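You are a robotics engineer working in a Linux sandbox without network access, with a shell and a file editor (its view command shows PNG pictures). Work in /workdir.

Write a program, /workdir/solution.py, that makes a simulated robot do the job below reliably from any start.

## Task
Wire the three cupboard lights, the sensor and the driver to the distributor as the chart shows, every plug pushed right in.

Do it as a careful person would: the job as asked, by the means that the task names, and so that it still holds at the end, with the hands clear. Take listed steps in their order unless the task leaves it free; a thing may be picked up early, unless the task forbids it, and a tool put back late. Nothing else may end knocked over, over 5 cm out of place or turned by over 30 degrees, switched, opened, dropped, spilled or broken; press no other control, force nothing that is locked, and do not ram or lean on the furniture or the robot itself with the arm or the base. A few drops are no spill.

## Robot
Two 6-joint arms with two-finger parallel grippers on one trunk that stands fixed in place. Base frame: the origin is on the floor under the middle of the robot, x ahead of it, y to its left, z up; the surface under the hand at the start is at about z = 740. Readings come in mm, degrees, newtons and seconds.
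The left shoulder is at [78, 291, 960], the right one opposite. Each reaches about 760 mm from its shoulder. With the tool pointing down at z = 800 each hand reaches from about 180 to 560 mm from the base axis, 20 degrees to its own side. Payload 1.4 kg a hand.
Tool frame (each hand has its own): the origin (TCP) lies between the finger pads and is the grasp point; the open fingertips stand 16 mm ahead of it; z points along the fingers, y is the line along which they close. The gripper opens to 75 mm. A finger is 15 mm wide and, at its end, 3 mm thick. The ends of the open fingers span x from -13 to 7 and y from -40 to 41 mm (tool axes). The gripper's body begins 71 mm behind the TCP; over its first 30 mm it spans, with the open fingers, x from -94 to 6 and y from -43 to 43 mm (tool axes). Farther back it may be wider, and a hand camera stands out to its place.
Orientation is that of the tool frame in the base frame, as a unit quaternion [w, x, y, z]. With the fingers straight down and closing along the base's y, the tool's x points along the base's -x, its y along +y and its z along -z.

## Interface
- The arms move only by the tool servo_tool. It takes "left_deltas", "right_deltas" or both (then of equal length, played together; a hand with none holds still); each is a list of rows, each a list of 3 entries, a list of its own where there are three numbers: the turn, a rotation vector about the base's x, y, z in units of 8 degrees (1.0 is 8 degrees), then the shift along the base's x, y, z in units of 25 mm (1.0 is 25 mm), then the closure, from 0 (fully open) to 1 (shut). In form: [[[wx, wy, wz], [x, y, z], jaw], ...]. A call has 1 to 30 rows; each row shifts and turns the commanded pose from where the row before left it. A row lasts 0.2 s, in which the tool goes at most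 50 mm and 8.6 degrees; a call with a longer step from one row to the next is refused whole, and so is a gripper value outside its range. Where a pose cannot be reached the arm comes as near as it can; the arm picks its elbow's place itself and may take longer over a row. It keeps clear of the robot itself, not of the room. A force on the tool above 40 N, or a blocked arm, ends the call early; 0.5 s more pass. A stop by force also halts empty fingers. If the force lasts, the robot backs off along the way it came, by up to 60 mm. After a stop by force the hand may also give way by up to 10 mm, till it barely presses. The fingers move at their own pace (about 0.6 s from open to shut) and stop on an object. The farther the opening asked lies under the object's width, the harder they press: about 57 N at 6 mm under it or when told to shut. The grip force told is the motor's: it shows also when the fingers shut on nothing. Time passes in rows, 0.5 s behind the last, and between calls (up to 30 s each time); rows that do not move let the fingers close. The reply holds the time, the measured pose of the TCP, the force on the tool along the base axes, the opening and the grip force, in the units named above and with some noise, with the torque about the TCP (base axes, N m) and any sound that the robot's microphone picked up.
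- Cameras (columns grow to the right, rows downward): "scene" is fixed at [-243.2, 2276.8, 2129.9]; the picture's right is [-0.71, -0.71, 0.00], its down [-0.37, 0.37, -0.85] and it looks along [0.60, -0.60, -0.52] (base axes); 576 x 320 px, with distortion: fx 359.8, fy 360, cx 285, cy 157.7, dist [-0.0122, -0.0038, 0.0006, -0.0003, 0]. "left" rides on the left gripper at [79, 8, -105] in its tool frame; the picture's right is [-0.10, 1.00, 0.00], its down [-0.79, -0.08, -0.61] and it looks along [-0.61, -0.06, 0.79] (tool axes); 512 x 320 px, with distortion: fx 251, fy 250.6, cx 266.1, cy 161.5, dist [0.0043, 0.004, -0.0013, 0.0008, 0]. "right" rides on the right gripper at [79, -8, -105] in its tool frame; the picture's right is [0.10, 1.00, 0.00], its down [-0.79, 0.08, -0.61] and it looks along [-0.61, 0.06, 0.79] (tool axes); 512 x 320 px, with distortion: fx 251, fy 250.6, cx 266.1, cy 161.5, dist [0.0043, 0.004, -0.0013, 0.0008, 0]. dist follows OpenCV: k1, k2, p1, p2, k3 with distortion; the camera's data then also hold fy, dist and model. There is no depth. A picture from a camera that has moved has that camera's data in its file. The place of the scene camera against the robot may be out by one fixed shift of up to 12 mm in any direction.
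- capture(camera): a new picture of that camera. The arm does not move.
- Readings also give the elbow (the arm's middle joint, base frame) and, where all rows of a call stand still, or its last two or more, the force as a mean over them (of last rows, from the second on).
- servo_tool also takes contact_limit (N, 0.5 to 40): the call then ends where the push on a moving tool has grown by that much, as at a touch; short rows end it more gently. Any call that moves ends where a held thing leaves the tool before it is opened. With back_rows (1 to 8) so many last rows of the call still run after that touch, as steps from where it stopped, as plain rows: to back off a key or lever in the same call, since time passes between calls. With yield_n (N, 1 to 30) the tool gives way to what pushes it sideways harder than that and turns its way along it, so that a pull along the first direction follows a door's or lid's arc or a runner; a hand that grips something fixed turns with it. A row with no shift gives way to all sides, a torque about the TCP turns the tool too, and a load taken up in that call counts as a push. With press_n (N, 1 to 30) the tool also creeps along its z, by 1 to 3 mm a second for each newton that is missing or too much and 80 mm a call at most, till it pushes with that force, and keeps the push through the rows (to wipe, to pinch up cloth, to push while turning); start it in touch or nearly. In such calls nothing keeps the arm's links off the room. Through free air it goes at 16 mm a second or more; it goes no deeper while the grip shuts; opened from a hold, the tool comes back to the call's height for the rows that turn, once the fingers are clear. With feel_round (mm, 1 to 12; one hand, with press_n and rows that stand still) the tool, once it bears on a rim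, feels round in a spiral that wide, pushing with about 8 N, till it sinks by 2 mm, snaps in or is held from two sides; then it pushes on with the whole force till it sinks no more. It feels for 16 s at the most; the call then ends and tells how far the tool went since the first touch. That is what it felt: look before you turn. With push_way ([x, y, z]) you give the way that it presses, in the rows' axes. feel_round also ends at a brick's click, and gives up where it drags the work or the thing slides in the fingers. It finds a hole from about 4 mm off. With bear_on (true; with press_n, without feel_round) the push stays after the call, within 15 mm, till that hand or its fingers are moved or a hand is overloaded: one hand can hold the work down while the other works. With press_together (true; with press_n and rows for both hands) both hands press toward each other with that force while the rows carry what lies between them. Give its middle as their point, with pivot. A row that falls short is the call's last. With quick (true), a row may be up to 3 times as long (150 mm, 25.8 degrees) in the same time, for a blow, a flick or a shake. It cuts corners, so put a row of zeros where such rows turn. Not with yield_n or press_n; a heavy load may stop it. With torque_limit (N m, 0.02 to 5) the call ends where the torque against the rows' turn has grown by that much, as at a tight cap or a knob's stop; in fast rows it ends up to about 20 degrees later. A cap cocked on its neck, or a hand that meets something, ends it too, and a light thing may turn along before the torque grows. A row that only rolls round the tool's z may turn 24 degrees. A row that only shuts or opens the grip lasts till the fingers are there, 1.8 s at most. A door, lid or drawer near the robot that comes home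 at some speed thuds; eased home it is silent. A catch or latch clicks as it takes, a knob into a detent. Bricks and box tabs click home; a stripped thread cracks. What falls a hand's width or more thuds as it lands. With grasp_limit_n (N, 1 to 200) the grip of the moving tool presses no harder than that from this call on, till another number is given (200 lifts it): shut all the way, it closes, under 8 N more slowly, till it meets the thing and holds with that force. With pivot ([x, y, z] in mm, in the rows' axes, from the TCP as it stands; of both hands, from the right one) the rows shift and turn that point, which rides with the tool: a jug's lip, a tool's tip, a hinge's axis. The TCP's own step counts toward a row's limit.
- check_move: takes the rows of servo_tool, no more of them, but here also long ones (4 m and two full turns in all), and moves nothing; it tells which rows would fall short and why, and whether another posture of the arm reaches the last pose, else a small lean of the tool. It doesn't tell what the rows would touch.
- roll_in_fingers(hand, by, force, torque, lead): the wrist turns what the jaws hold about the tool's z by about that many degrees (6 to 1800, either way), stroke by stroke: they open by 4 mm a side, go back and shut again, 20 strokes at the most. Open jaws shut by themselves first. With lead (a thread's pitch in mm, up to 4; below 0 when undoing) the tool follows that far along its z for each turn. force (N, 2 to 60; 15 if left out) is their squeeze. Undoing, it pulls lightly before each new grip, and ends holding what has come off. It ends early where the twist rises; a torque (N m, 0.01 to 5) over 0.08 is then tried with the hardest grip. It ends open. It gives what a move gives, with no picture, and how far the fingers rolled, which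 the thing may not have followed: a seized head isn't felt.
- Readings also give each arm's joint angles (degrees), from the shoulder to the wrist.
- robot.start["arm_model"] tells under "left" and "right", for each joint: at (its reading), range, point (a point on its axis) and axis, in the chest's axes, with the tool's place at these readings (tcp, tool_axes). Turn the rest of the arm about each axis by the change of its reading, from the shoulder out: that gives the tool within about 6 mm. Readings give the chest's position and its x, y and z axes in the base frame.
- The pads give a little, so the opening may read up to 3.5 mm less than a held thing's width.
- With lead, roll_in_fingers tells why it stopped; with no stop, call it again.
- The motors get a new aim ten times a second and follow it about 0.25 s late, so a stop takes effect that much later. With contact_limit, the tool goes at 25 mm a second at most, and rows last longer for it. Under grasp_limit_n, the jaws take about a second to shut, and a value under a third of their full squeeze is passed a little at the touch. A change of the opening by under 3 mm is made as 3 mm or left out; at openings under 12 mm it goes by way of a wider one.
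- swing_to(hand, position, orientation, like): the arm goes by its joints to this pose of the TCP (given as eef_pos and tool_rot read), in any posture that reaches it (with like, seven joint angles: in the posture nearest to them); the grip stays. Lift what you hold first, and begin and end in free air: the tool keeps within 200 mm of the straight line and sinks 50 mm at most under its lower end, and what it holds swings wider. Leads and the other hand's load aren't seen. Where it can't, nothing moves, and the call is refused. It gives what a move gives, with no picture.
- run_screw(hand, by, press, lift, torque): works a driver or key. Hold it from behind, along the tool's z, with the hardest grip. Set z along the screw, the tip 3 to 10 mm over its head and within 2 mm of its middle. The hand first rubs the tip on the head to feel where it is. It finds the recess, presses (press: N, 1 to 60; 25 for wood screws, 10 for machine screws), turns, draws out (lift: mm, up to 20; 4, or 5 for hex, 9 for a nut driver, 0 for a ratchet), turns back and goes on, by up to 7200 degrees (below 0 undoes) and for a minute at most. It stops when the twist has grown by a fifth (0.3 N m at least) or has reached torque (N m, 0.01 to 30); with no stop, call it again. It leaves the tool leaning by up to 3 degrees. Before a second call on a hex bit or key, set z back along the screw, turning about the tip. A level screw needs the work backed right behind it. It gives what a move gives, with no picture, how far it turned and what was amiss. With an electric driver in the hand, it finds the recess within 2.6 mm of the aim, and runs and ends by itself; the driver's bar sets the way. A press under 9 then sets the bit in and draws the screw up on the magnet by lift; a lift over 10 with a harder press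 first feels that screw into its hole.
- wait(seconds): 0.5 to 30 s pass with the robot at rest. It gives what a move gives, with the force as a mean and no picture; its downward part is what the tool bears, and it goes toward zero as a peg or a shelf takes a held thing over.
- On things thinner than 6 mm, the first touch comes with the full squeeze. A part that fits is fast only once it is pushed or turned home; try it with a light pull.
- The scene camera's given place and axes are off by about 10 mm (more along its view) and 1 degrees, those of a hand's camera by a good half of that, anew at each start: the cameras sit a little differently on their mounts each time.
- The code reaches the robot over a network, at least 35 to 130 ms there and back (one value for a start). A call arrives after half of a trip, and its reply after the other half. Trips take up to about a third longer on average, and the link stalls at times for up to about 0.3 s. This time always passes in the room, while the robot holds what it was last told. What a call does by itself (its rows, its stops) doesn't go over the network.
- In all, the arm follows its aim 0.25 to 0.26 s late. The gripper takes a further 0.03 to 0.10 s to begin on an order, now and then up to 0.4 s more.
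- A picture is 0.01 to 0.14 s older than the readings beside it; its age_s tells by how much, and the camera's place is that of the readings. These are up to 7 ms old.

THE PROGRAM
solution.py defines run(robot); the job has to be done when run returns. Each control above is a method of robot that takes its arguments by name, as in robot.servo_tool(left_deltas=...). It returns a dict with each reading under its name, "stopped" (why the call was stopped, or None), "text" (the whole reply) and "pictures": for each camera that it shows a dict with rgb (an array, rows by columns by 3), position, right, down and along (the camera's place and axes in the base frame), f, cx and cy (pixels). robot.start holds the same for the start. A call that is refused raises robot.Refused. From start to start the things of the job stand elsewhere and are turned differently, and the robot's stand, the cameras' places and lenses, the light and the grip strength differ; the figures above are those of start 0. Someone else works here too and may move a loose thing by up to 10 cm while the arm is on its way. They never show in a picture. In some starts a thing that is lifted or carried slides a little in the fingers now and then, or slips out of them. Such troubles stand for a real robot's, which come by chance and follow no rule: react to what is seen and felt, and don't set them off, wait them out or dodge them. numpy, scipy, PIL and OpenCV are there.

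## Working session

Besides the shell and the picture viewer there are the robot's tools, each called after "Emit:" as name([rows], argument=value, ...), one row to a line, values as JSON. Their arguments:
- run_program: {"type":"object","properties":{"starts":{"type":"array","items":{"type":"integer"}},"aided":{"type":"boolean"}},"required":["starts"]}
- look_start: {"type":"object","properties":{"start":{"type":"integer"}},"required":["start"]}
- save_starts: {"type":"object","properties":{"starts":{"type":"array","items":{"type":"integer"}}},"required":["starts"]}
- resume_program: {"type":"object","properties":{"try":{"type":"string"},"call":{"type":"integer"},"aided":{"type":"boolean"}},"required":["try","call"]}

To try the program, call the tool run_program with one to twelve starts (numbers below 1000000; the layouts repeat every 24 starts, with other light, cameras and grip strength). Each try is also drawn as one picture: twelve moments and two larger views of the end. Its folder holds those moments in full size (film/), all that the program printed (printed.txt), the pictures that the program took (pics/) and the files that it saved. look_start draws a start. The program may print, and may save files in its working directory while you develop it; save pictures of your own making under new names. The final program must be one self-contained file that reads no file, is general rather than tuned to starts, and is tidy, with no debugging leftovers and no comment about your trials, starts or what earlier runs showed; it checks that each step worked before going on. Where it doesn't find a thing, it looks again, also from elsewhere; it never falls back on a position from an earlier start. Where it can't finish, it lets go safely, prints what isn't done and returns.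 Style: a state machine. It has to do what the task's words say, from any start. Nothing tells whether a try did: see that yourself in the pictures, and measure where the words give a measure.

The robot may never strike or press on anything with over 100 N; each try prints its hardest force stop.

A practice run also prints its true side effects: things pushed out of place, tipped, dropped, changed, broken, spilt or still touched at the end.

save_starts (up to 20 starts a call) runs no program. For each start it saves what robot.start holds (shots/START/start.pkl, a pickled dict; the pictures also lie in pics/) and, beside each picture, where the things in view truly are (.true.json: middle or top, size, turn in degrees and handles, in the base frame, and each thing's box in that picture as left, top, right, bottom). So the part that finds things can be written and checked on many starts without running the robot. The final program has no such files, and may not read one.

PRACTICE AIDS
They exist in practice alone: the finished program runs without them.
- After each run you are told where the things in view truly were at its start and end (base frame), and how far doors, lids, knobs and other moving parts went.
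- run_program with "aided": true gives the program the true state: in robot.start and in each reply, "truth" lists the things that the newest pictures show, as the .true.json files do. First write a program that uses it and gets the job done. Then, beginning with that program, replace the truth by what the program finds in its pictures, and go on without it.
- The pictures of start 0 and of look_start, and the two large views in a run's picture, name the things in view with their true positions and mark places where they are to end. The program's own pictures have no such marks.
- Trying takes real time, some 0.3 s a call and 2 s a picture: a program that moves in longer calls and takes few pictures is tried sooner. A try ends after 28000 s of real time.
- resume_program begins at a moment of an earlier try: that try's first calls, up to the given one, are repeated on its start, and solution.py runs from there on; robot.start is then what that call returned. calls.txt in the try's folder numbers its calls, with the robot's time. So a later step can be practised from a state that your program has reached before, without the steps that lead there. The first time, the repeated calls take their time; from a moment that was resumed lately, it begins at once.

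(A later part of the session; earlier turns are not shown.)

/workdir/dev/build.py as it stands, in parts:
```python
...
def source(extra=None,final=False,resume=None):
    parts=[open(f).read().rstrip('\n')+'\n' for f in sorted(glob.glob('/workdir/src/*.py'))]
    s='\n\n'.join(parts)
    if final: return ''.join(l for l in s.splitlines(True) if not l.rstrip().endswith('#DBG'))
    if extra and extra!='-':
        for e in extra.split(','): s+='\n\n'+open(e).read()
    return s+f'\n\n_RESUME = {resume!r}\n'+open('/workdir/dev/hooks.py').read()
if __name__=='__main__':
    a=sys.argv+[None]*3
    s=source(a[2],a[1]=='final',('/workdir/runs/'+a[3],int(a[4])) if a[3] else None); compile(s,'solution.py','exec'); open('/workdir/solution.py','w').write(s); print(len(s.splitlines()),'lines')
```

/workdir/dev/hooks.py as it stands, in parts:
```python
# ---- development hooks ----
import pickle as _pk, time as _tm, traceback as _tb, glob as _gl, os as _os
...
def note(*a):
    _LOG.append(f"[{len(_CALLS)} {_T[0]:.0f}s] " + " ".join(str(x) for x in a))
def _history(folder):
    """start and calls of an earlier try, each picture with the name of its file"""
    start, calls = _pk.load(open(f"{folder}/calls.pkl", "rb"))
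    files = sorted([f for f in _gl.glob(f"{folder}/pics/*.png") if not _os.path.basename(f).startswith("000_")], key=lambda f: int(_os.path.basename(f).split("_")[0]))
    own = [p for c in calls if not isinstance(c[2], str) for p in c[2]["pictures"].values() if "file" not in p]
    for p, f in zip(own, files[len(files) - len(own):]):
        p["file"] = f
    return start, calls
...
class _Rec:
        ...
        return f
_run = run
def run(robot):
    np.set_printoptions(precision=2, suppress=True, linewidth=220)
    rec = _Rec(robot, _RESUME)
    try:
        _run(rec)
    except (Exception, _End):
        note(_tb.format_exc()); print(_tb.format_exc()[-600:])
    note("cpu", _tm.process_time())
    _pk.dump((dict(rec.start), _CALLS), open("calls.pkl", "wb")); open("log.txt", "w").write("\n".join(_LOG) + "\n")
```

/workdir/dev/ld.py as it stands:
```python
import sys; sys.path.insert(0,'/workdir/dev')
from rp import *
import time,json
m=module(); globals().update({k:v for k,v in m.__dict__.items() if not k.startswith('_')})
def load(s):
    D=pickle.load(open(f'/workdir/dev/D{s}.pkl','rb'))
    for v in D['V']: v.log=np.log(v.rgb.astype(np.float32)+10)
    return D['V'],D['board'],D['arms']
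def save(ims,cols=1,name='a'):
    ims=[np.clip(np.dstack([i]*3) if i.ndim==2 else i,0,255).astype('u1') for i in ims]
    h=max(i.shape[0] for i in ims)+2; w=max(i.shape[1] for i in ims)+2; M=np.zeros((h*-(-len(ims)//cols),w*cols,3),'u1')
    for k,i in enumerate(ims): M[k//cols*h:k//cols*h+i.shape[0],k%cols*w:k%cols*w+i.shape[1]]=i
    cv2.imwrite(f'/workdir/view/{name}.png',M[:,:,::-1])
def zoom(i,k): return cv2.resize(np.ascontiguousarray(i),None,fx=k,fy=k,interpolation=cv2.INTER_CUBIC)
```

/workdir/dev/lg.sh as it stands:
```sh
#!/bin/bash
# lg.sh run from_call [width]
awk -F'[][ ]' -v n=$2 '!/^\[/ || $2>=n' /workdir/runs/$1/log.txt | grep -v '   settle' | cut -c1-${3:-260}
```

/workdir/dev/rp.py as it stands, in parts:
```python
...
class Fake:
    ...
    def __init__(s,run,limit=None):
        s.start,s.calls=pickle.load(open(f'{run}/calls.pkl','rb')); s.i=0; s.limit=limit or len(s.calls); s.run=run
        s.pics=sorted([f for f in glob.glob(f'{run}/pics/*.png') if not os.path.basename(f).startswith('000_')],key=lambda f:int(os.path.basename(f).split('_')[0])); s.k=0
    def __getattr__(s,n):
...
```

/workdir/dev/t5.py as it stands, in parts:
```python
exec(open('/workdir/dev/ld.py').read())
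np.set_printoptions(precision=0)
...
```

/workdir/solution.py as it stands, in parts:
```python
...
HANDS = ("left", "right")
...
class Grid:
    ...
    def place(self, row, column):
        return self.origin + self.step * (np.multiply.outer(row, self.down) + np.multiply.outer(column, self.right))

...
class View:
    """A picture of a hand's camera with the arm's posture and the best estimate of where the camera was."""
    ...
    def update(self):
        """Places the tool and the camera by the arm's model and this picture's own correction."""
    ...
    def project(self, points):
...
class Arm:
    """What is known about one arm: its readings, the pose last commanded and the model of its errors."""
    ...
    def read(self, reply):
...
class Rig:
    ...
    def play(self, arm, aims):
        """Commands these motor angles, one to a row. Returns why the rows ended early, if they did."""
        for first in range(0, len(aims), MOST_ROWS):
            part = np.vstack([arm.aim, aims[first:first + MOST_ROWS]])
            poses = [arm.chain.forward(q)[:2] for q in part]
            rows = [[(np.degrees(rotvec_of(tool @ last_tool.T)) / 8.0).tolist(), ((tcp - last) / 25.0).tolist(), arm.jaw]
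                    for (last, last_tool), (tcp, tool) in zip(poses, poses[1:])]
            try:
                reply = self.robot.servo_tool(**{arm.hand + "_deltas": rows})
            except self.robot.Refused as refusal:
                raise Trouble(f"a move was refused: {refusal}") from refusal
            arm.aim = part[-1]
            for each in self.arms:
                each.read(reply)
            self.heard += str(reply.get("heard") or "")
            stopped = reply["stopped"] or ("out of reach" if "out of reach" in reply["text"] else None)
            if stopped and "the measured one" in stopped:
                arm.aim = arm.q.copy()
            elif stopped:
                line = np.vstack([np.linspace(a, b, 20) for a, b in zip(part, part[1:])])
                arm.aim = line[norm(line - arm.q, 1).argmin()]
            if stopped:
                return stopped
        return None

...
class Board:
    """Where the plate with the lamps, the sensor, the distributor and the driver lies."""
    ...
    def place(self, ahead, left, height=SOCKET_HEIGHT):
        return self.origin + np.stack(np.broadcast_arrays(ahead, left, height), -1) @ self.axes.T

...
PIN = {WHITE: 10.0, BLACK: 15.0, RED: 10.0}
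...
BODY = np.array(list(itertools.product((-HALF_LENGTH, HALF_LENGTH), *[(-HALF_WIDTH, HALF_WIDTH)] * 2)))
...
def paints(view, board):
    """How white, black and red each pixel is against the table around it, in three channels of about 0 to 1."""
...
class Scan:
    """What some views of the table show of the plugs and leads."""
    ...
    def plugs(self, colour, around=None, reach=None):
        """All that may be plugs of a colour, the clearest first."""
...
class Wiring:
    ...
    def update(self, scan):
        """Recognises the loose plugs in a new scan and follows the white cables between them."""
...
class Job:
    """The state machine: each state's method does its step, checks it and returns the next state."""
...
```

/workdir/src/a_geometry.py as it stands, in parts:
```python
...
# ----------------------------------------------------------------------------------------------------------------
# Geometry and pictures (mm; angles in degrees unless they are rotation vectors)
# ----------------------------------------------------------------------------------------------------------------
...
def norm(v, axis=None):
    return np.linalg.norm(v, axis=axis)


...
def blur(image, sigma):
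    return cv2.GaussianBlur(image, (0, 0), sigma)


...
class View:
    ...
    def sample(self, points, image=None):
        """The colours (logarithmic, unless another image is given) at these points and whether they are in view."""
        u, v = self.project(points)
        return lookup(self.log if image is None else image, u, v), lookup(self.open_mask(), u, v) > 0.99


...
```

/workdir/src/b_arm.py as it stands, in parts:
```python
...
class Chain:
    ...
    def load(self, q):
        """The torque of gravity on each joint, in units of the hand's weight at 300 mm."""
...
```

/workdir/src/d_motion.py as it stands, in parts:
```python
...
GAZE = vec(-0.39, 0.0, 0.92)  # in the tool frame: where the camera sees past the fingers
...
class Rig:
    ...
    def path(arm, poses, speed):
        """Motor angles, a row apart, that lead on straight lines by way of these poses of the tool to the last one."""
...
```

```bash
cd /workdir && dev/lg.sh 015_start33 0 210 | grep -v '== \|tips\|digit\|lamp\|\] board\|margin\|scan white\|scan red' | head -150
```

```text
[67 100s] survey [1443, 1267] 145 [-1.03 -1.05  0.28  0.83 -0.04  5.86  0.47  0.12  2.24  4.34 -0.23  0.05 -0.33 -0.33  2.09] [ 0.88 -1.4   0.71 -2.32  1.63  2.7   0.51  0.22  1.63  4.17 -0.8  -0.    0.48  2.04
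[69 104s] chart {297.0: '3', 213.0: '1', -223.0: '4'}
[71 106s] chart {297.0: '3', 213.0: '1', -223.0: '4'}
[88 128s] scan black 2 [([-38.0, 266.0], 94, 1.4), ([-36.0, -27.0], 93, 1.3)]
[88 128s] plan black [-37.97 265.93] 94 to 139.0 left cost 3.2 z [-0.17  0.   -0.98] rev True wedge False roll 0.0 goal (array([-78.87, 265.74]), 74)
[91 140s] inspect [(array([ 4.64, -5.34,  0.  ]), 0.0, 1.83)]
[91 140s] plan black [-32.89 270.85] 94 to 139.0 left cost 3.2 z [-0.17  0.   -0.98] rev True wedge False roll 0.0 goal (array([-73.79, 270.66]), 74)
[95 147s] down [ 0.48 -1.23  0.23] [0.3 0.5 1.6]
[96 148s] shut [ 0.4  -0.54 -0.35] [-0.07  0.14  0.05] 12.2 [-1.3 -0.5  3.2]
[118 180s] scan black 2 [([-77.0, 265.0], 78, 1.6), ([-39.0, -29.0], -73, 1.1)]
[118 180s] plan black [-39.21 -29.3 ] -73 to 80.0 right cost 1.3 z [-0.17  0.   -0.98] rev True wedge False roll 0.0 goal (array([-79.2 , -28.62]), -73)
[121 189s] inspect [(array([4.19, 3.83, 0.  ]), 4.5, 1.89)]
[121 189s] plan black [-34.34 -32.24] -68 to 80.0 right cost 1.3 z [-0.17  0.   -0.98] rev True wedge False roll 0.0 goal (array([-74.34, -31.55]), -68)
[129 200s] down [-1.73  0.89  1.83] [-0.5 -0.9  1.6]
[131 203s] shut [-0.9   0.12  0.24] [ 0.19 -0.18  0.04] 11.8 [-0.5  0.8  2. ]
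[153 234s] scan black 2 [([-81.0, -30.0], -75, 1.6), ([-79.0, 271.0], 80, 1.6)]
[153 234s] plan black [-78.51 270.9 ] 80 to 139.0 left cost 0.3 z [ 0.5   0.   -0.87] rev False wedge False roll 0 goal None
[155 241s] inspect [(array([-13.83,  -2.95,   0.  ]), 156.0, 1.32)]
[155 241s] plan black [-78.25 256.76] -124 to 139.0 left cost 3.6 z [-0.17  0.   -0.98] rev True wedge False roll 0.0 goal (array([-142.42,  189.06]), -104)
[159 248s] down [0.2  0.8  7.63] [-3.3  0.9  6.9]
[159 248s] TROUBLE PICK something lies under the fingers
[176 270s] scan black 2 [([-81.0, -30.0], -74, 1.7), ([-77.0, 271.0], 82, 1.5), ([-12.0, -230.0], -135, 1.3)]
[176 270s] plan black [-77.49 270.97] 82 to 139.0 left cost 0.4 z [ 0.5   0.   -0.87] rev False wedge False roll 0 goal None
[179 278s] inspect [(array([-25.26,  -6.14,   0.  ]), -163.0, 1.38)]
[179 278s] plan black [-75.59 245.04] -82 to 139.0 left cost 0.2 z [ 0.5   0.   -0.87] rev False wedge False roll 0 goal None
[183 288s] down [-1.38 -0.22 -1.6 ] [ 0.1 -0.3  1.1]
[186 292s] shut [-0.71  0.29  0.35] [ 0.01 -0.29 -0.05] 11.5 [ 1.7 -1.1  0.3]
[190 299s] offsets [(213.0, array([ 0.2, -0.9])), (80.0, array([ 0.2, -1.1])), (48.0, array([ 0.3, -0.9]))]
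[194 305s] probe (0.0, 0.0) True
[195 308s]   fed [ 4.48  2.68 -1.82] [-5.9  2.4  1.1]
[196 310s]   push 3.0 [-1.24  2.38  0.03] [ 0.2 -0.4  0.2] 
[197 312s]   push 5.0 [-10.47   2.4    6.51] [-4.6  0.7  0.2] 
[198 313s]   eased [-7.76  1.08  6.91] [-4.7  2.2  0.5] 11.5
[205 323s] probe (0.0, 2.0) True
[206 326s]   fed [ 0.05 -2.14  0.47] [-4.5  0.9  0.4]
[207 327s]   push 3.0 [-7.33 -4.02  5.26] [-3.9  2.  -0.1] 
[208 328s]   eased [-6.43 -5.2   7.73] [-2.8  1.8  0.6] 11.5
[215 338s] probe (0.0, -2.0) True
[216 341s]   fed [ 0.69 -2.38  1.16] [-2.3  1.   1.3]
[217 342s]   push 3.0 [-7.02 -4.18  5.97] [-2.7 -0.4  0. ] 
[218 343s]   eased [-5.83 -6.52  7.5 ] [-2.   1.4  1. ] 11.5
[224 352s] probe (2.0, 0.0) True
[225 355s]   fed [ 1.45 -1.95  0.12] [-2.6  1.   0.4]
[226 356s]   push 3.0 [-6.85 -3.07  4.17] [-2.   0.  -1.3] 
[227 357s]   eased [-5.56 -5.08  6.77] [-1.4 -0.2  0. ] 11.8
[229 361s] probe (-2.0, 0.0) True
[230 364s]   fed [ 1.43 -2.86  2.38] [-2.5  0.2  0.6]
[231 366s]   push 3.0 [-6.76 -4.69  7.33] [-3.3  1.1  0. ] 
[232 367s]   eased [-5.56 -6.24 10.81] [-4.8  2.7  0.6] 11.5
[235 372s] probe (0.0, 4.2) True
[236 375s]   fed [ 0.13 -2.25  1.17] [-3.3  0.   0.6]
[237 377s]   push 3.0 [-7.43 -2.9   4.86] [-0.5 -0.8 -0.5] 
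[238 378s]   eased [-6.36 -3.77  7.27] [-4.6  1.8  0.8] 11.5
[242 384s] probe (0.0, -4.0) True
[243 387s]   fed [ 1.88 -2.02  1.14] [-2.7  1.8  0.9]
[244 389s]   push 3.0 [-7.38 -3.34  6.98] [-1.4  0.7  0.2] 
[245 390s]   eased [-6.31 -3.29  9.88] [-1.8 -0.1 -0.2] 11.5
[245 390s] TROUBLE INSERT the plug does not go home
[267 422s] scan black 2 [([-119.0, -131.0], -97, 1.6), ([-110.0, 137.0], 177, 1.2)]
[267 422s] plan black [-109.99  136.64] 177 to 139.0 left cost 3.1 z [-0.17  0.   -0.98] rev True wedge False roll 0.0 goal (array([-93.47, 179.68]), 97)
[270 432s] inspect [(array([3.9 , 2.67, 0.  ]), -1.0, 1.57)]
[270 432s] plan black [-114.07  134.24] 176 to 139.0 left cost 3.2 z [-0.17  0.   -0.98] rev True wedge False roll 0.0 goal (array([-156.76,  178.96]), 126)
[274 439s] down [-0.51  0.18  1.19] [-0.3  0.3  1.6]
[277 442s] shut [ 0.95 -1.34 -1.16] [0.38 0.31 0.09] 12.2 [-0.9  0.1 -0.6]
[282 452s] plan black [-155.49  178.21] 126 to 139.0 right cost 0.4 z [ 0.5   0.   -0.87] rev False wedge False roll 0 goal None
[286 463s] inspect [(array([-10.53,  -2.95,   0.  ]), 39.2, 1.77)]
[286 463s] plan black [-147.06  171.26] 165 to 139.0 left cost 2.2 z [-0.17  0.   -0.98] rev True wedge False roll 0.0 goal (array([-151.98,  181.06]), 130)
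[292 479s] down [ 1.72  0.16 -0.68] [ 1.4 -0.9  1.2]
[293 480s] shut [ 1.48 -0.48 -0.72] [-0.06  0.16 -0.  ] 12.2 [1.4 0.  2.4]
[298 490s] plan black [-151.99  178.4 ] 130 to 139.0 right cost 0.4 z [ 0.5   0.   -0.87] rev False wedge False roll 0 goal None
[302 500s] inspect [(array([-19.99,  -3.63,   0.  ]), -155.6, 1.73)]
[302 500s] plan black [-136.56  165.18] -25 to 139.0 left cost 0.2 z [ 0.5   0.   -0.87] rev False wedge False roll 0 goal None
[308 516s] down [-0.75  0.08  0.5 ] [0.1 1.2 2.4]
[309 517s] shut [-0.35  0.09  0.16] [-0.06 -0.04  0.2 ] 12.2 [1.1 0.6 2.3]
[313 523s] offsets [(213.0, array([ 0.5, -1.1])), (80.0, array([ 0.6, -1.2])), (48.0, array([ 0.6, -1.2]))]
[320 532s] probe (0.0, 0.0) True
[321 535s]   fed [ 9.42  0.4  -3.93] [-4.7  1.6  0.4]
[322 537s]   push 3.0 [ 1.92  2.61 -3.25] [-1.4 -0.6  1.1] 
[323 538s]   eased [ 3.54  2.77 -4.57] [-4.1  1.5  1.5] 12.2
[329 546s] probe (0.0, 2.0) True
[330 549s]   fed [ 5.03 -2.25  0.02] [-4.   0.1  1.9]
[331 550s]   push 3.0 [ 4.74 -0.91 -0.28] [-3.7 -0.6  1.7] 
[332 552s]   push 5.0 [ 3.79 -2.06  0.65] [-6.4  0.7  1.6] 
[333 554s]   push 7.0 [ 2.71 -2.04  1.67] [-9.3  1.3  1.3] 
[334 555s]   push 9.0 [ 1.45 -1.25  2.23] [-13.3   2.    0.4] 
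[335 556s]   push 11.0 [ 0.61 -0.81  1.91] [-16.2   2.8   2.5] 
[336 558s]   push 13.0 [ 0.56 -0.5   2.43] [-20.1   2.7   1.4] 
[337 560s]   push 18.0 [ 0.4  -0.27  2.38] [-18.    1.9   2.1] 
[338 564s]   stopped: stopped in row 12 (left hand): the arm was blocked; the commanded pose is now the measured one
[338 564s]   push 22.0 [13.44  1.88 -4.2 ] [-0.2 -0.3 -0.7] 
[339 565s]   eased [ 1.9   1.72 -5.4 ] [ 0.9 -0.3  1.6] 11.8
[348 576s] probe (0.0, -2.0) True
[349 579s]   fed [ 3.9  -0.37  0.41] [-3.5  1.5  0.5]
[350 580s]   push 3.0 [ 3.36 -0.11  0.33] [-2.6  0.6 -1.4] 
[351 582s]   push 5.0 [2.58 0.24 0.49] [-4.4 -1.9 -0.6] 
[352 583s]   push 7.0 [2.03 0.93 1.15] [-6.2 -1.6 -0.7] 
[353 585s]   push 9.0 [1.77 1.17 1.66] [-9.5 -0.3 -0.6] 
[354 586s]   push 11.0 [1.39 1.61 2.15] [-12.8  -0.3  -0.3] 
[355 588s]   push 13.0 [0.85 2.21 2.59] [-16.2   1.1  -0.4] 
[356 590s]   push 18.0 [0.68 2.14 1.85] [-17.5   0.8   0.1] 
[357 594s]   stopped: stopped in row 12 (left hand): the arm was blocked; the commanded pose is now the measured one
[357 594s]   push 22.0 [14.29  3.94 -4.66] [-0.3 -0.3 -0.7] 
[358 595s]   eased [ 0.74  3.43 -2.76] [ 1.2 -1.8  1.5] 11.8
[367 606s] probe (2.0, 0.0) True
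[368 608s]   fed [ 4.05 -1.45 -0.86] [-3.7  1.3  0.4]
[369 610s]   push 3.0 [ 2.45 -1.18 -2.02] [-3.5 -1.1 -0.2] 
[370 612s]   push 5.0 [ 2.84 -1.25 -1.88] [-7.5  1.6  0.2] 
[371 613s]   push 7.0 [ 1.84 -0.77 -1.41] [-9.2  0.2 -0.1] 
[372 615s]   push 9.0 [ 1.14 -0.16 -0.75] [-11.9   1.1   0.9] 
[373 616s]   push 11.0 [ 0.68  0.15 -0.29] [-13.3   0.6   0.6] 
[374 618s]   push 13.0 [0.71 0.68 0.48] [-18.1   1.9  -0.1] 
[375 620s]   push 18.0 [0.55 0.52 0.15] [-16.6   2.4  -0.6] 
[376 623s]   push 22.0 [0.61 0.43 0.08] [-16.6   1.6  -0.7] 
[377 625s]   eased [ 2.41 -1.58 -3.16] [-2.9  0.1  0.6] 11.8
[388 638s] probe (-2.0, 0.0) False
[389 640s]   fed [ 4.86 -2.55  0.62] [-4.8  1.5  1.2]
[390 642s]   push 3.0 [ 3.43 -1.68  0.41] [-2.8  0.   1. ] 
[391 643s]   push 5.0 [ 3.24 -2.07  0.79] [-6.   1.2 -0.8] 
[392 645s]   push 7.0 [ 2.73 -1.58  1.28] [-9.1  1.4  0.1] 
[393 646s]   push 9.0 [ 1.8  -1.11  1.27] [-11.9   2.4   0.4] 
[394 648s]   push 11.0 [ 1.47 -0.5   1.9 ] [-13.    1.1  -0.7] 
[395 649s]   push 13.0 [ 0.74 -0.15  1.81] [-17.2   2.6   0.3] 
[396 651s]   push 18.0 [ 0.6  -0.18  1.7 ] [-17.5   3.1   0.7] 
[397 654s]   push 22.0 [ 0.51 -0.09  1.75] [-16.4   1.9   0.3] 
[398 656s]   eased [ 3.41 -2.78 -1.68] [-2.1 -0.9  0.4] 11.8
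[407 667s] probe (0.0, 4.2) True
[408 670s]   fed [ 3.61 -1.12 -0.78] [-4.3  1.   1. ]
[409 671s]   push 3.0 [ 2.51 -0.27 -0.66] [-3.1  0.   1.3] 
[410 673s]   push 5.0 [ 2.5  -0.33 -0.27] [-5.1  0.1  0.2] 
[411 674s]   push 7.0 [1.76 0.12 0.44] [-8.3 -0.3 -1.4] 
[412 676s]   push 9.0 [1.29 0.78 0.36] [-10.9   1.   -0.3] 
[413 677s]   push 11.0 [0.74 0.97 0.42] [-15.2   1.8   0.9] 
[414 678s]   push 13.0 [0.8  1.34 0.59] [-18.3   1.1   1.6] 
[415 681s]   push 18.0 [0.78 1.36 0.56] [-18.4   1.5   0.6] 
[416 684s]   push 22.0 [0.82 1.24 0.36] [-18.    1.8   1.5] 
[417 685s]   eased [ 3.36 -1.14 -2.64] [-1.2 -0.4  0.5] 11.8
[428 698s] probe (0.0, -4.0) False
[429 701s]   fed [ 2.02 -1.71  0.18] [-4.1  1.2  0. ]
[430 703s]   push 3.0 [ 0.48 -0.51  0.67] [-3.3  1.2 -1.3] 
[431 704s]   push 5.0 [ 0.44 -0.08  1.02] [-6.6  1.2 -0.7] 
[432 706s]   push 7.0 [0.39 0.07 1.36] [-8.4  0.4  0.2] 
[433 707s]   push 9.0 [0.45 0.54 1.47] [-13.9   1.9   0.8] 
[434 709s]   push 11.0 [0.59 1.11 1.98] [-12.9   1.2  -0.3] 
[435 710s]   push 13.0 [0.6  1.6  2.17] [-16.7   2.3  -0.4] 
[436 712s]   push 18.0 [0.51 1.62 2.21] [-16.9   1.5  -1. ] 
[437 716s]   stopped: stopped in row 12 (left hand): the arm was blocked; the commanded pose is now the measured one
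[437 716s]   push 22.0 [13.06  3.72 -4.11] [-0.7 -0.2  0.3] 
[438 717s]   eased [ 2.08  1.95 -2.42] [ 0.3 -1.3  1.9] 11.8
[438 717s] TROUBLE INSERT the plug does not go home
[460 749s] scan black 2 [([-13.0, -221.0], -127, 1.4), ([-96.0, 141.0], -177, 1.3), ([-114.0, -121.0], -93, 1.3)]
```

View /workdir/runs/015_start33/film.png

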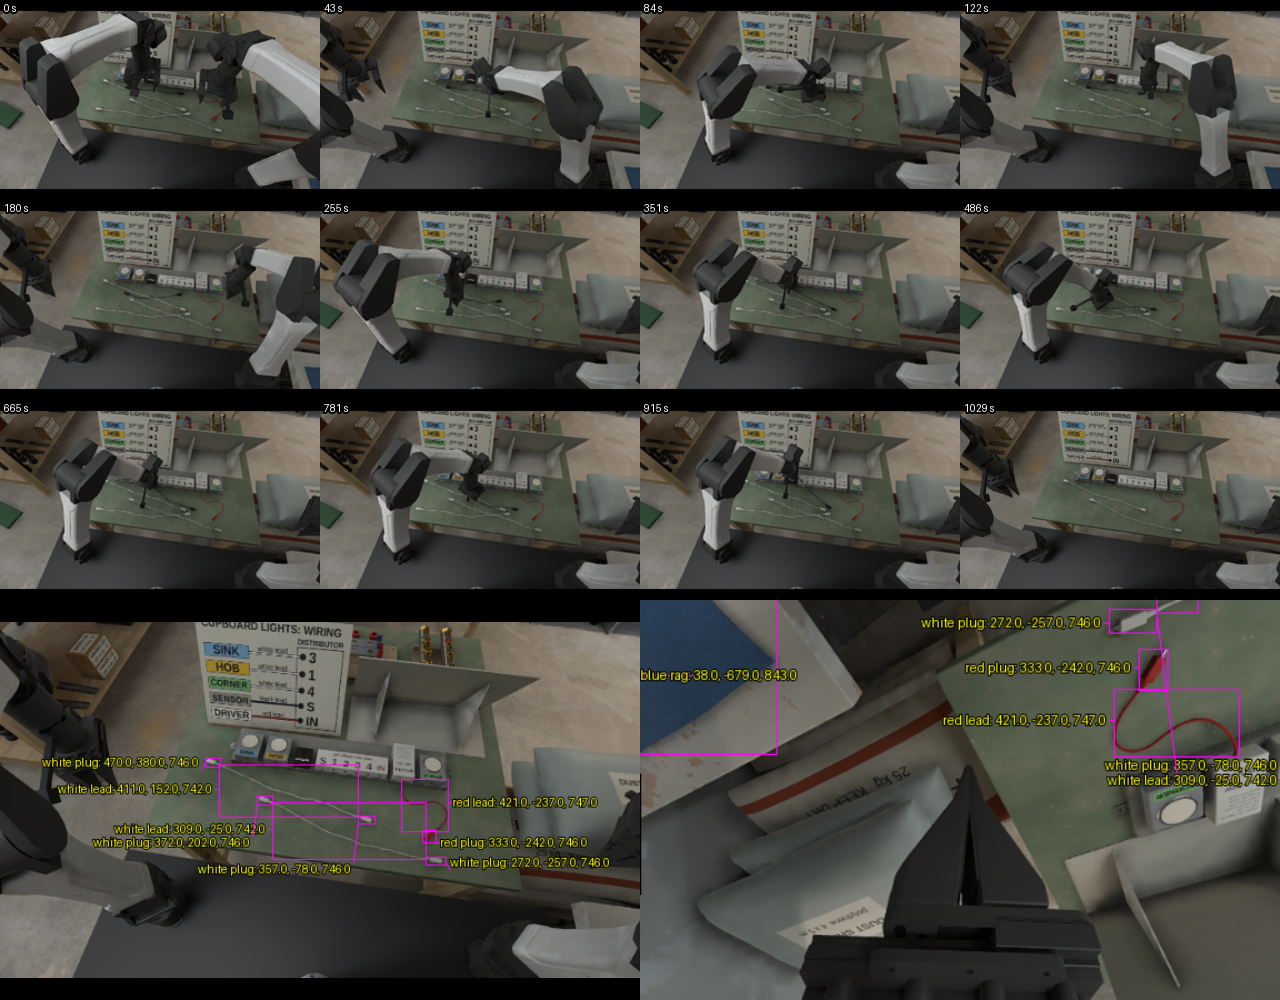

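```bash
cd /workdir && cat > dev/pic.py <<'EOF'
"""pic.py run scale cols call[@x0,y0,x1,y1]... : pictures taken at these calls (log numbering), turned upright"""
import sys,pickle,glob,os,cv2,numpy as np
run='/workdir/runs/'+sys.argv[1]; k=float(sys.argv[2]); cols=int(sys.argv[3])
start,calls=pickle.load(open(f'{run}/calls.pkl','rb'))
files=sorted([f for f in glob.glob(f'{run}/pics/*.png') if not os.path.basename(f).startswith('000_')],key=lambda f:int(os.path.basename(f).split('_')[0]))
own=[(i,p) for i,c in enumerate(calls,1) if not isinstance(c[2],str) for p in c[2]['pictures'].values()]
new=[p for i,p in own if 'file' not in p]
for p,f in zip(new,files[len(files)-len(new):]): p['file']=f
F={i:p['file'] for i,p in own}; ims=[]
for a in sys.argv[4:]:
    n,_,box=a.partition('@')
    ns=[i for i in F if int(n.split('-')[0])<=i<=int(n.split('-')[1])] if '-' in n else [max(i for i in F if i<=int(n))]
    for n in ns:
        im=cv2.imread(F[n])[::-1,::-1]
        if box: x0,y0,x1,y1=map(int,box.split(',')); im=im[y0:y1,x0:x1]
        im=cv2.resize(np.ascontiguousarray(im),None,fx=k,fy=k,interpolation=cv2.INTER_CUBIC)
        if os.environ.get('G'): im=np.uint8(255*(im/255.)**float(os.environ['G']))
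        cv2.putText(im,str(n),(3,14),0,.5,(0,255,255),1); ims.append(im)
h=max(i.shape[0] for i in ims)+2; w=max(i.shape[1] for i in ims)+2; M=np.zeros((h*-(-len(ims)//cols),w*cols,3),'u1')
for j,i in enumerate(ims): M[j//cols*h:j//cols*h+i.shape[0],j%cols*w:j%cols*w+i.shape[1]]=i
cv2.imwrite('/workdir/view/a.png',M)
EOF
B=@170,150,330,300; G=0.7 python3 dev/pic.py 015_start33 2.4 4 91$B 121$B 155$B 179$B 270$B 286$B 302$B 313@170,100,330,250
```

```text
(no output)
```

View /workdir/view/a.png

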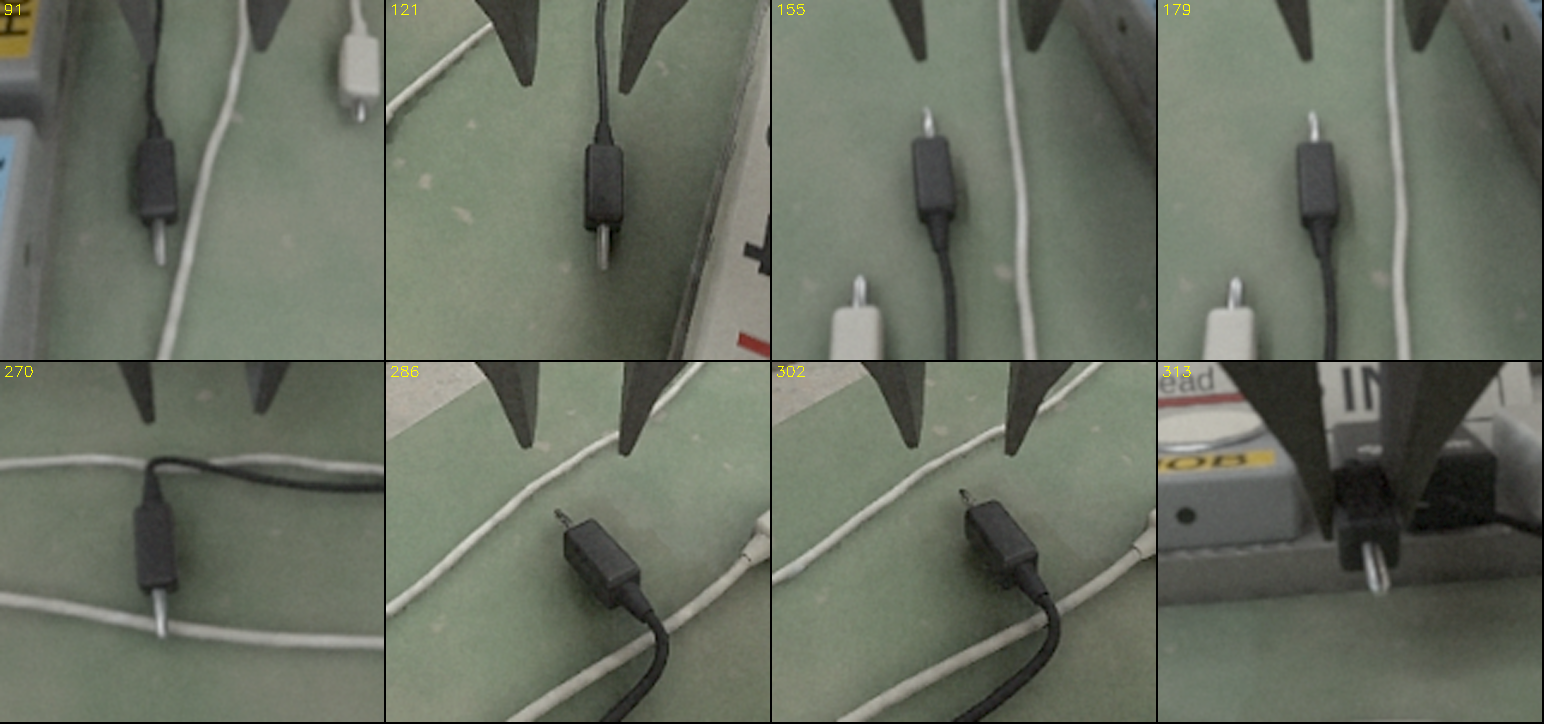

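```bash
cd /workdir && python3 - <<'EOF'
s=open('dev/hooks.py').read()
s=s.replace('''_run = run
''','''_VIEWS = {}; _JOB = []
_vi = View.__init__
def _view_init(self, *a):
    _vi(self, *a); self.call = len(_CALLS); _VIEWS[len(_CALLS)] = self
    for k in [k for k in _VIEWS if 0 < k < len(_CALLS) - 40 and _VIEWS[k].rgb is not None and _JOB and _JOB[0].wiring and _VIEWS[k] not in _JOB[0].views and not (_JOB[0].table and _VIEWS[k] in _JOB[0].table.views)]:
        _VIEWS[k].rgb = _VIEWS[k].log = _VIEWS[k]._open = None
View.__init__ = _view_init
_ji = Job.__init__
def _job_init(self, *a):
    _JOB.append(self); _ji(self, *a)
Job.__init__ = _job_init
def _dump_views(path):
    job = _JOB[0]
    _pk.dump(dict(board=job.board and (job.board.origin, job.board.heading), arms={a.hand: dict(model=a.model, eye=a.eye, hand_margin=a.hand_margin) for a in job.arms},
                  views={k: dict({n: x for n, x in v.__dict__.items() if n not in ("rgb", "log", "_open", "arm")}, hand=v.arm.hand) for k, v in _VIEWS.items() if k}), open(path, "wb"))
_run = run
''')
s=s.replace('''    note("cpu", _tm.process_time())
''','''    note("cpu", _tm.process_time()); _dump_views("views.pkl")
''')
open('dev/hooks.py','w').write(s)
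EOF
cat > dev/redo.py <<'EOF'
"""redo.py run... : replays an old run with its own code and the new hooks, writes views.pkl"""
import sys,types,os
for run in sys.argv[1:]:
    d='/workdir/runs/'+run; src=open(d+'/solution.py').read(); src=src[:src.index('# ---- development hooks')]+open('/workdir/dev/hooks.py').read()
    m=types.ModuleType('sol'); exec(compile(src,'old','exec'),m.__dict__); m.print=lambda *a:None
    try: m._run(m._Rec(None,(d,10**6)))
    except m._End: print('ended early',len(m._CALLS))
    m._dump_views(d+'/views.pkl')
EOF
cat > dev/lr.py <<'EOF'
"""lr: R=Run(name): .board .arms .view(call) .groups() of consecutive scans"""
exec(open('/workdir/dev/ld.py').read())
import re
class Run:
    def __init__(s,name):
        s.d='/workdir/runs/'+name; s.name=name; s.start,s.calls=m._history(s.d); s.D=pickle.load(open(s.d+'/views.pkl','rb')); s.board=Board(*s.D['board'])
        s.arms=[Arm(s.start,h) for h in HANDS]
        for a in s.arms: a.__dict__.update(s.D['arms'][a.hand])
        s.log=open(s.d+'/log.txt').read().splitlines()
    def view(s,k):
        v=View.__new__(View); v.__dict__.update(s.D['views'][k]); v.arm=s.arms[HANDS.index(v.hand)]; v._open=None
        v.rgb=cv2.imread(s.calls[k-1][2]['pictures'][v.hand]['file'])[:,:,::-1].copy(); v.log=np.log(v.rgb.astype(np.float32)+10); return v
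    def states(s,name):
        """lists of capture calls within each visit of that state"""
        marks=[(int(l[1:].split()[0]),l.split('== ')[1].strip()) for l in s.log if '] == ' in l]+[(10**6,'')]
        return [g for (a,n),(b,_) in zip(marks,marks[1:]) if n==name and (g:=[k for k in s.D['views'] if a<k<=b])]
def outline(im,v,p,colour,k=1,off=(0,0)):
    pts=np.column_stack(v.project(p.place(*BODY.T))); pts=(pts-off+.5)*k-.5
    for i,j in itertools.combinations(range(8),2):
        if (BODY[i]!=BODY[j]).sum()==1 and (BODY[i,2]>0 or BODY[j,2]>0): cv2.line(im,np.int32(pts[i]*8),np.int32(pts[j]*8),colour,1,cv2.LINE_AA,3)
    a=(np.column_stack(v.project(p.place(np.array([13,13+PIN[p.colour]]))))-off+.5)*k-.5; cv2.line(im,np.int32(a[0]*8),np.int32(a[1]*8),colour,1,cv2.LINE_AA,3)
EOF
(python3 dev/redo.py 015_start33 & python3 dev/redo.py 015_start24 015_start29; wait)
cat > /tmp/k.py <<'EOF'
exec(open('/workdir/dev/lr.py').read())
R=Run('015_start33'); b=R.board; out=[]
for k,c in ((155,(-78,271)),(179,(-78,271)),(302,(-150,175)),(91,(-35,270))):
    v=R.view(k); S=Scan([v],b); P=S.plugs(BLACK,b.place(*c,746.5),45); print(k,P)
    im=zoom(v.rgb[20:170,180:340],2.4); pa=zoom(np.clip(60+150*S.paints[v][20:170,180:340,1],0,255),2.4); pa=np.dstack([pa]*3).astype('u1').copy()
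    for p in P: outline(im,v,p,(0,255,0),2.4,(180,20))
    out+=[im,pa]
save(out,4)
EOF
python3 /tmp/k.py
```

```text
155 [<black [398.7 236.3 746.5] h-124 f1.32>]
179 [<black [398.7 233.4 746.5] h-116 f1.26>]
302 [<black [335.3 152.3 746.5] h164 f1.88>, <black [364.5 123.4 746.5] h83 f1.37>]
91 [<black [443.7 251.  746.5] h94 f1.83>]
```

View /workdir/view/a.png

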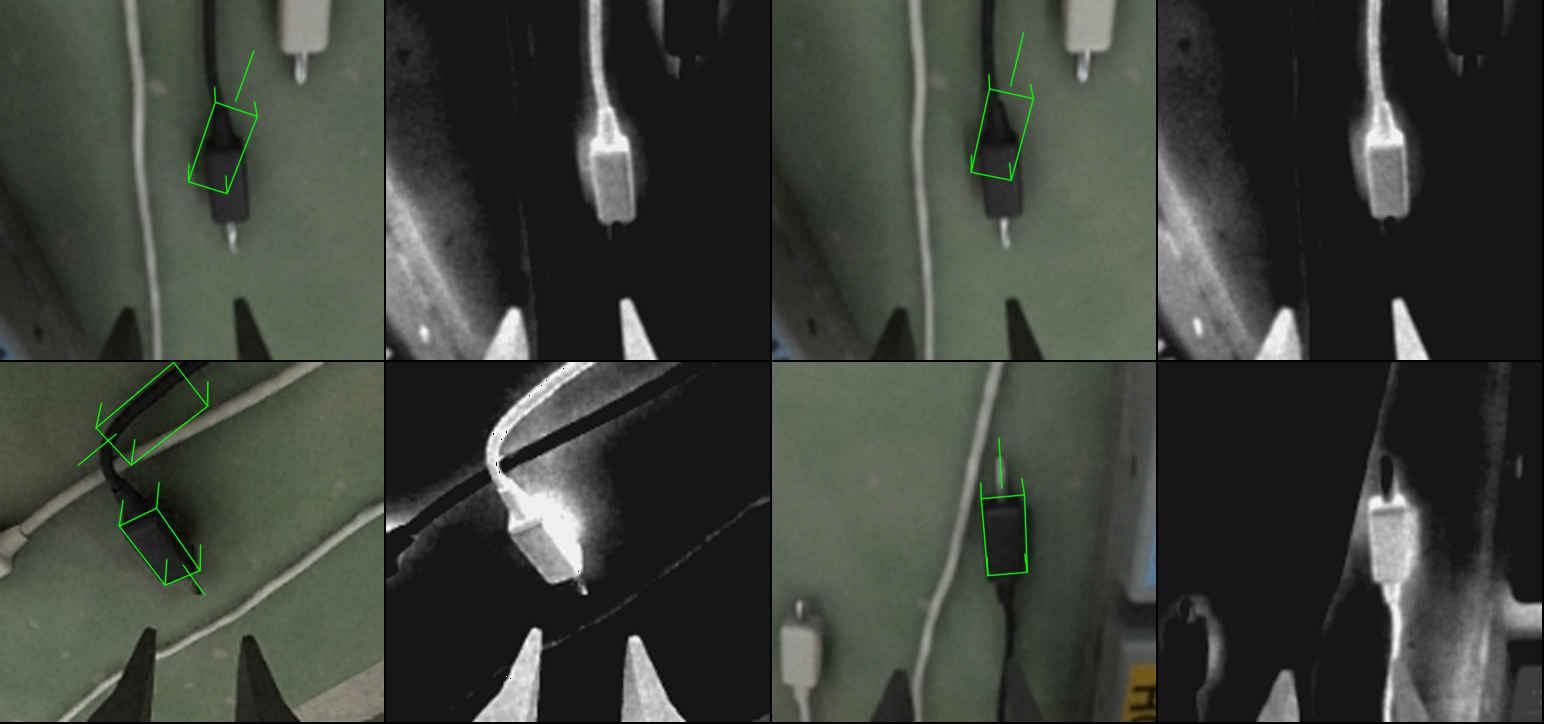

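```bash
cd /workdir && cat > /tmp/k.py <<'EOF'
exec(open('/workdir/dev/lr.py').read())
out=[]
def add(v,c):
    u,w=v.project(c); u=int(np.clip(u,50,462)); w=int(np.clip(w,45,275)); sl=np.s_[w-45:w+45,u-50:u+50]
    lin=blur(v.rgb.astype(np.float32),0.8); lg=np.log(lin+2); ch=lg-lg.mean(2,keepdims=True)
    out.append(zoom(255*(v.rgb[sl]/255)**.6,2.2)); out.append(zoom(128+ch[sl]*700,2.2))
for n in ('015_start33','015_start24','015_start29'):
    R=Run(n); b=R.board
    for g in R.states('INSPECT')[:6:2]:
        v=R.view(g[0]); add(v,v.eye+205*v.tool@GAZE)
for s in (0,2,4,5,9,13,14,8,20,6,16):
    V,b,A=load(s); W=[v for v in V if v.tag=='lead']; p=Scan(W,b).plugs(BLACK)[s%2]
    v=max(W,key=lambda v:v.sample(p.centre)[1]*(v.eye[2]-740)/norm(v.eye-p.centre)**2); add(v,p.centre)
save(out,8)
EOF
python3 /tmp/k.py
```

```text
(no output)
```

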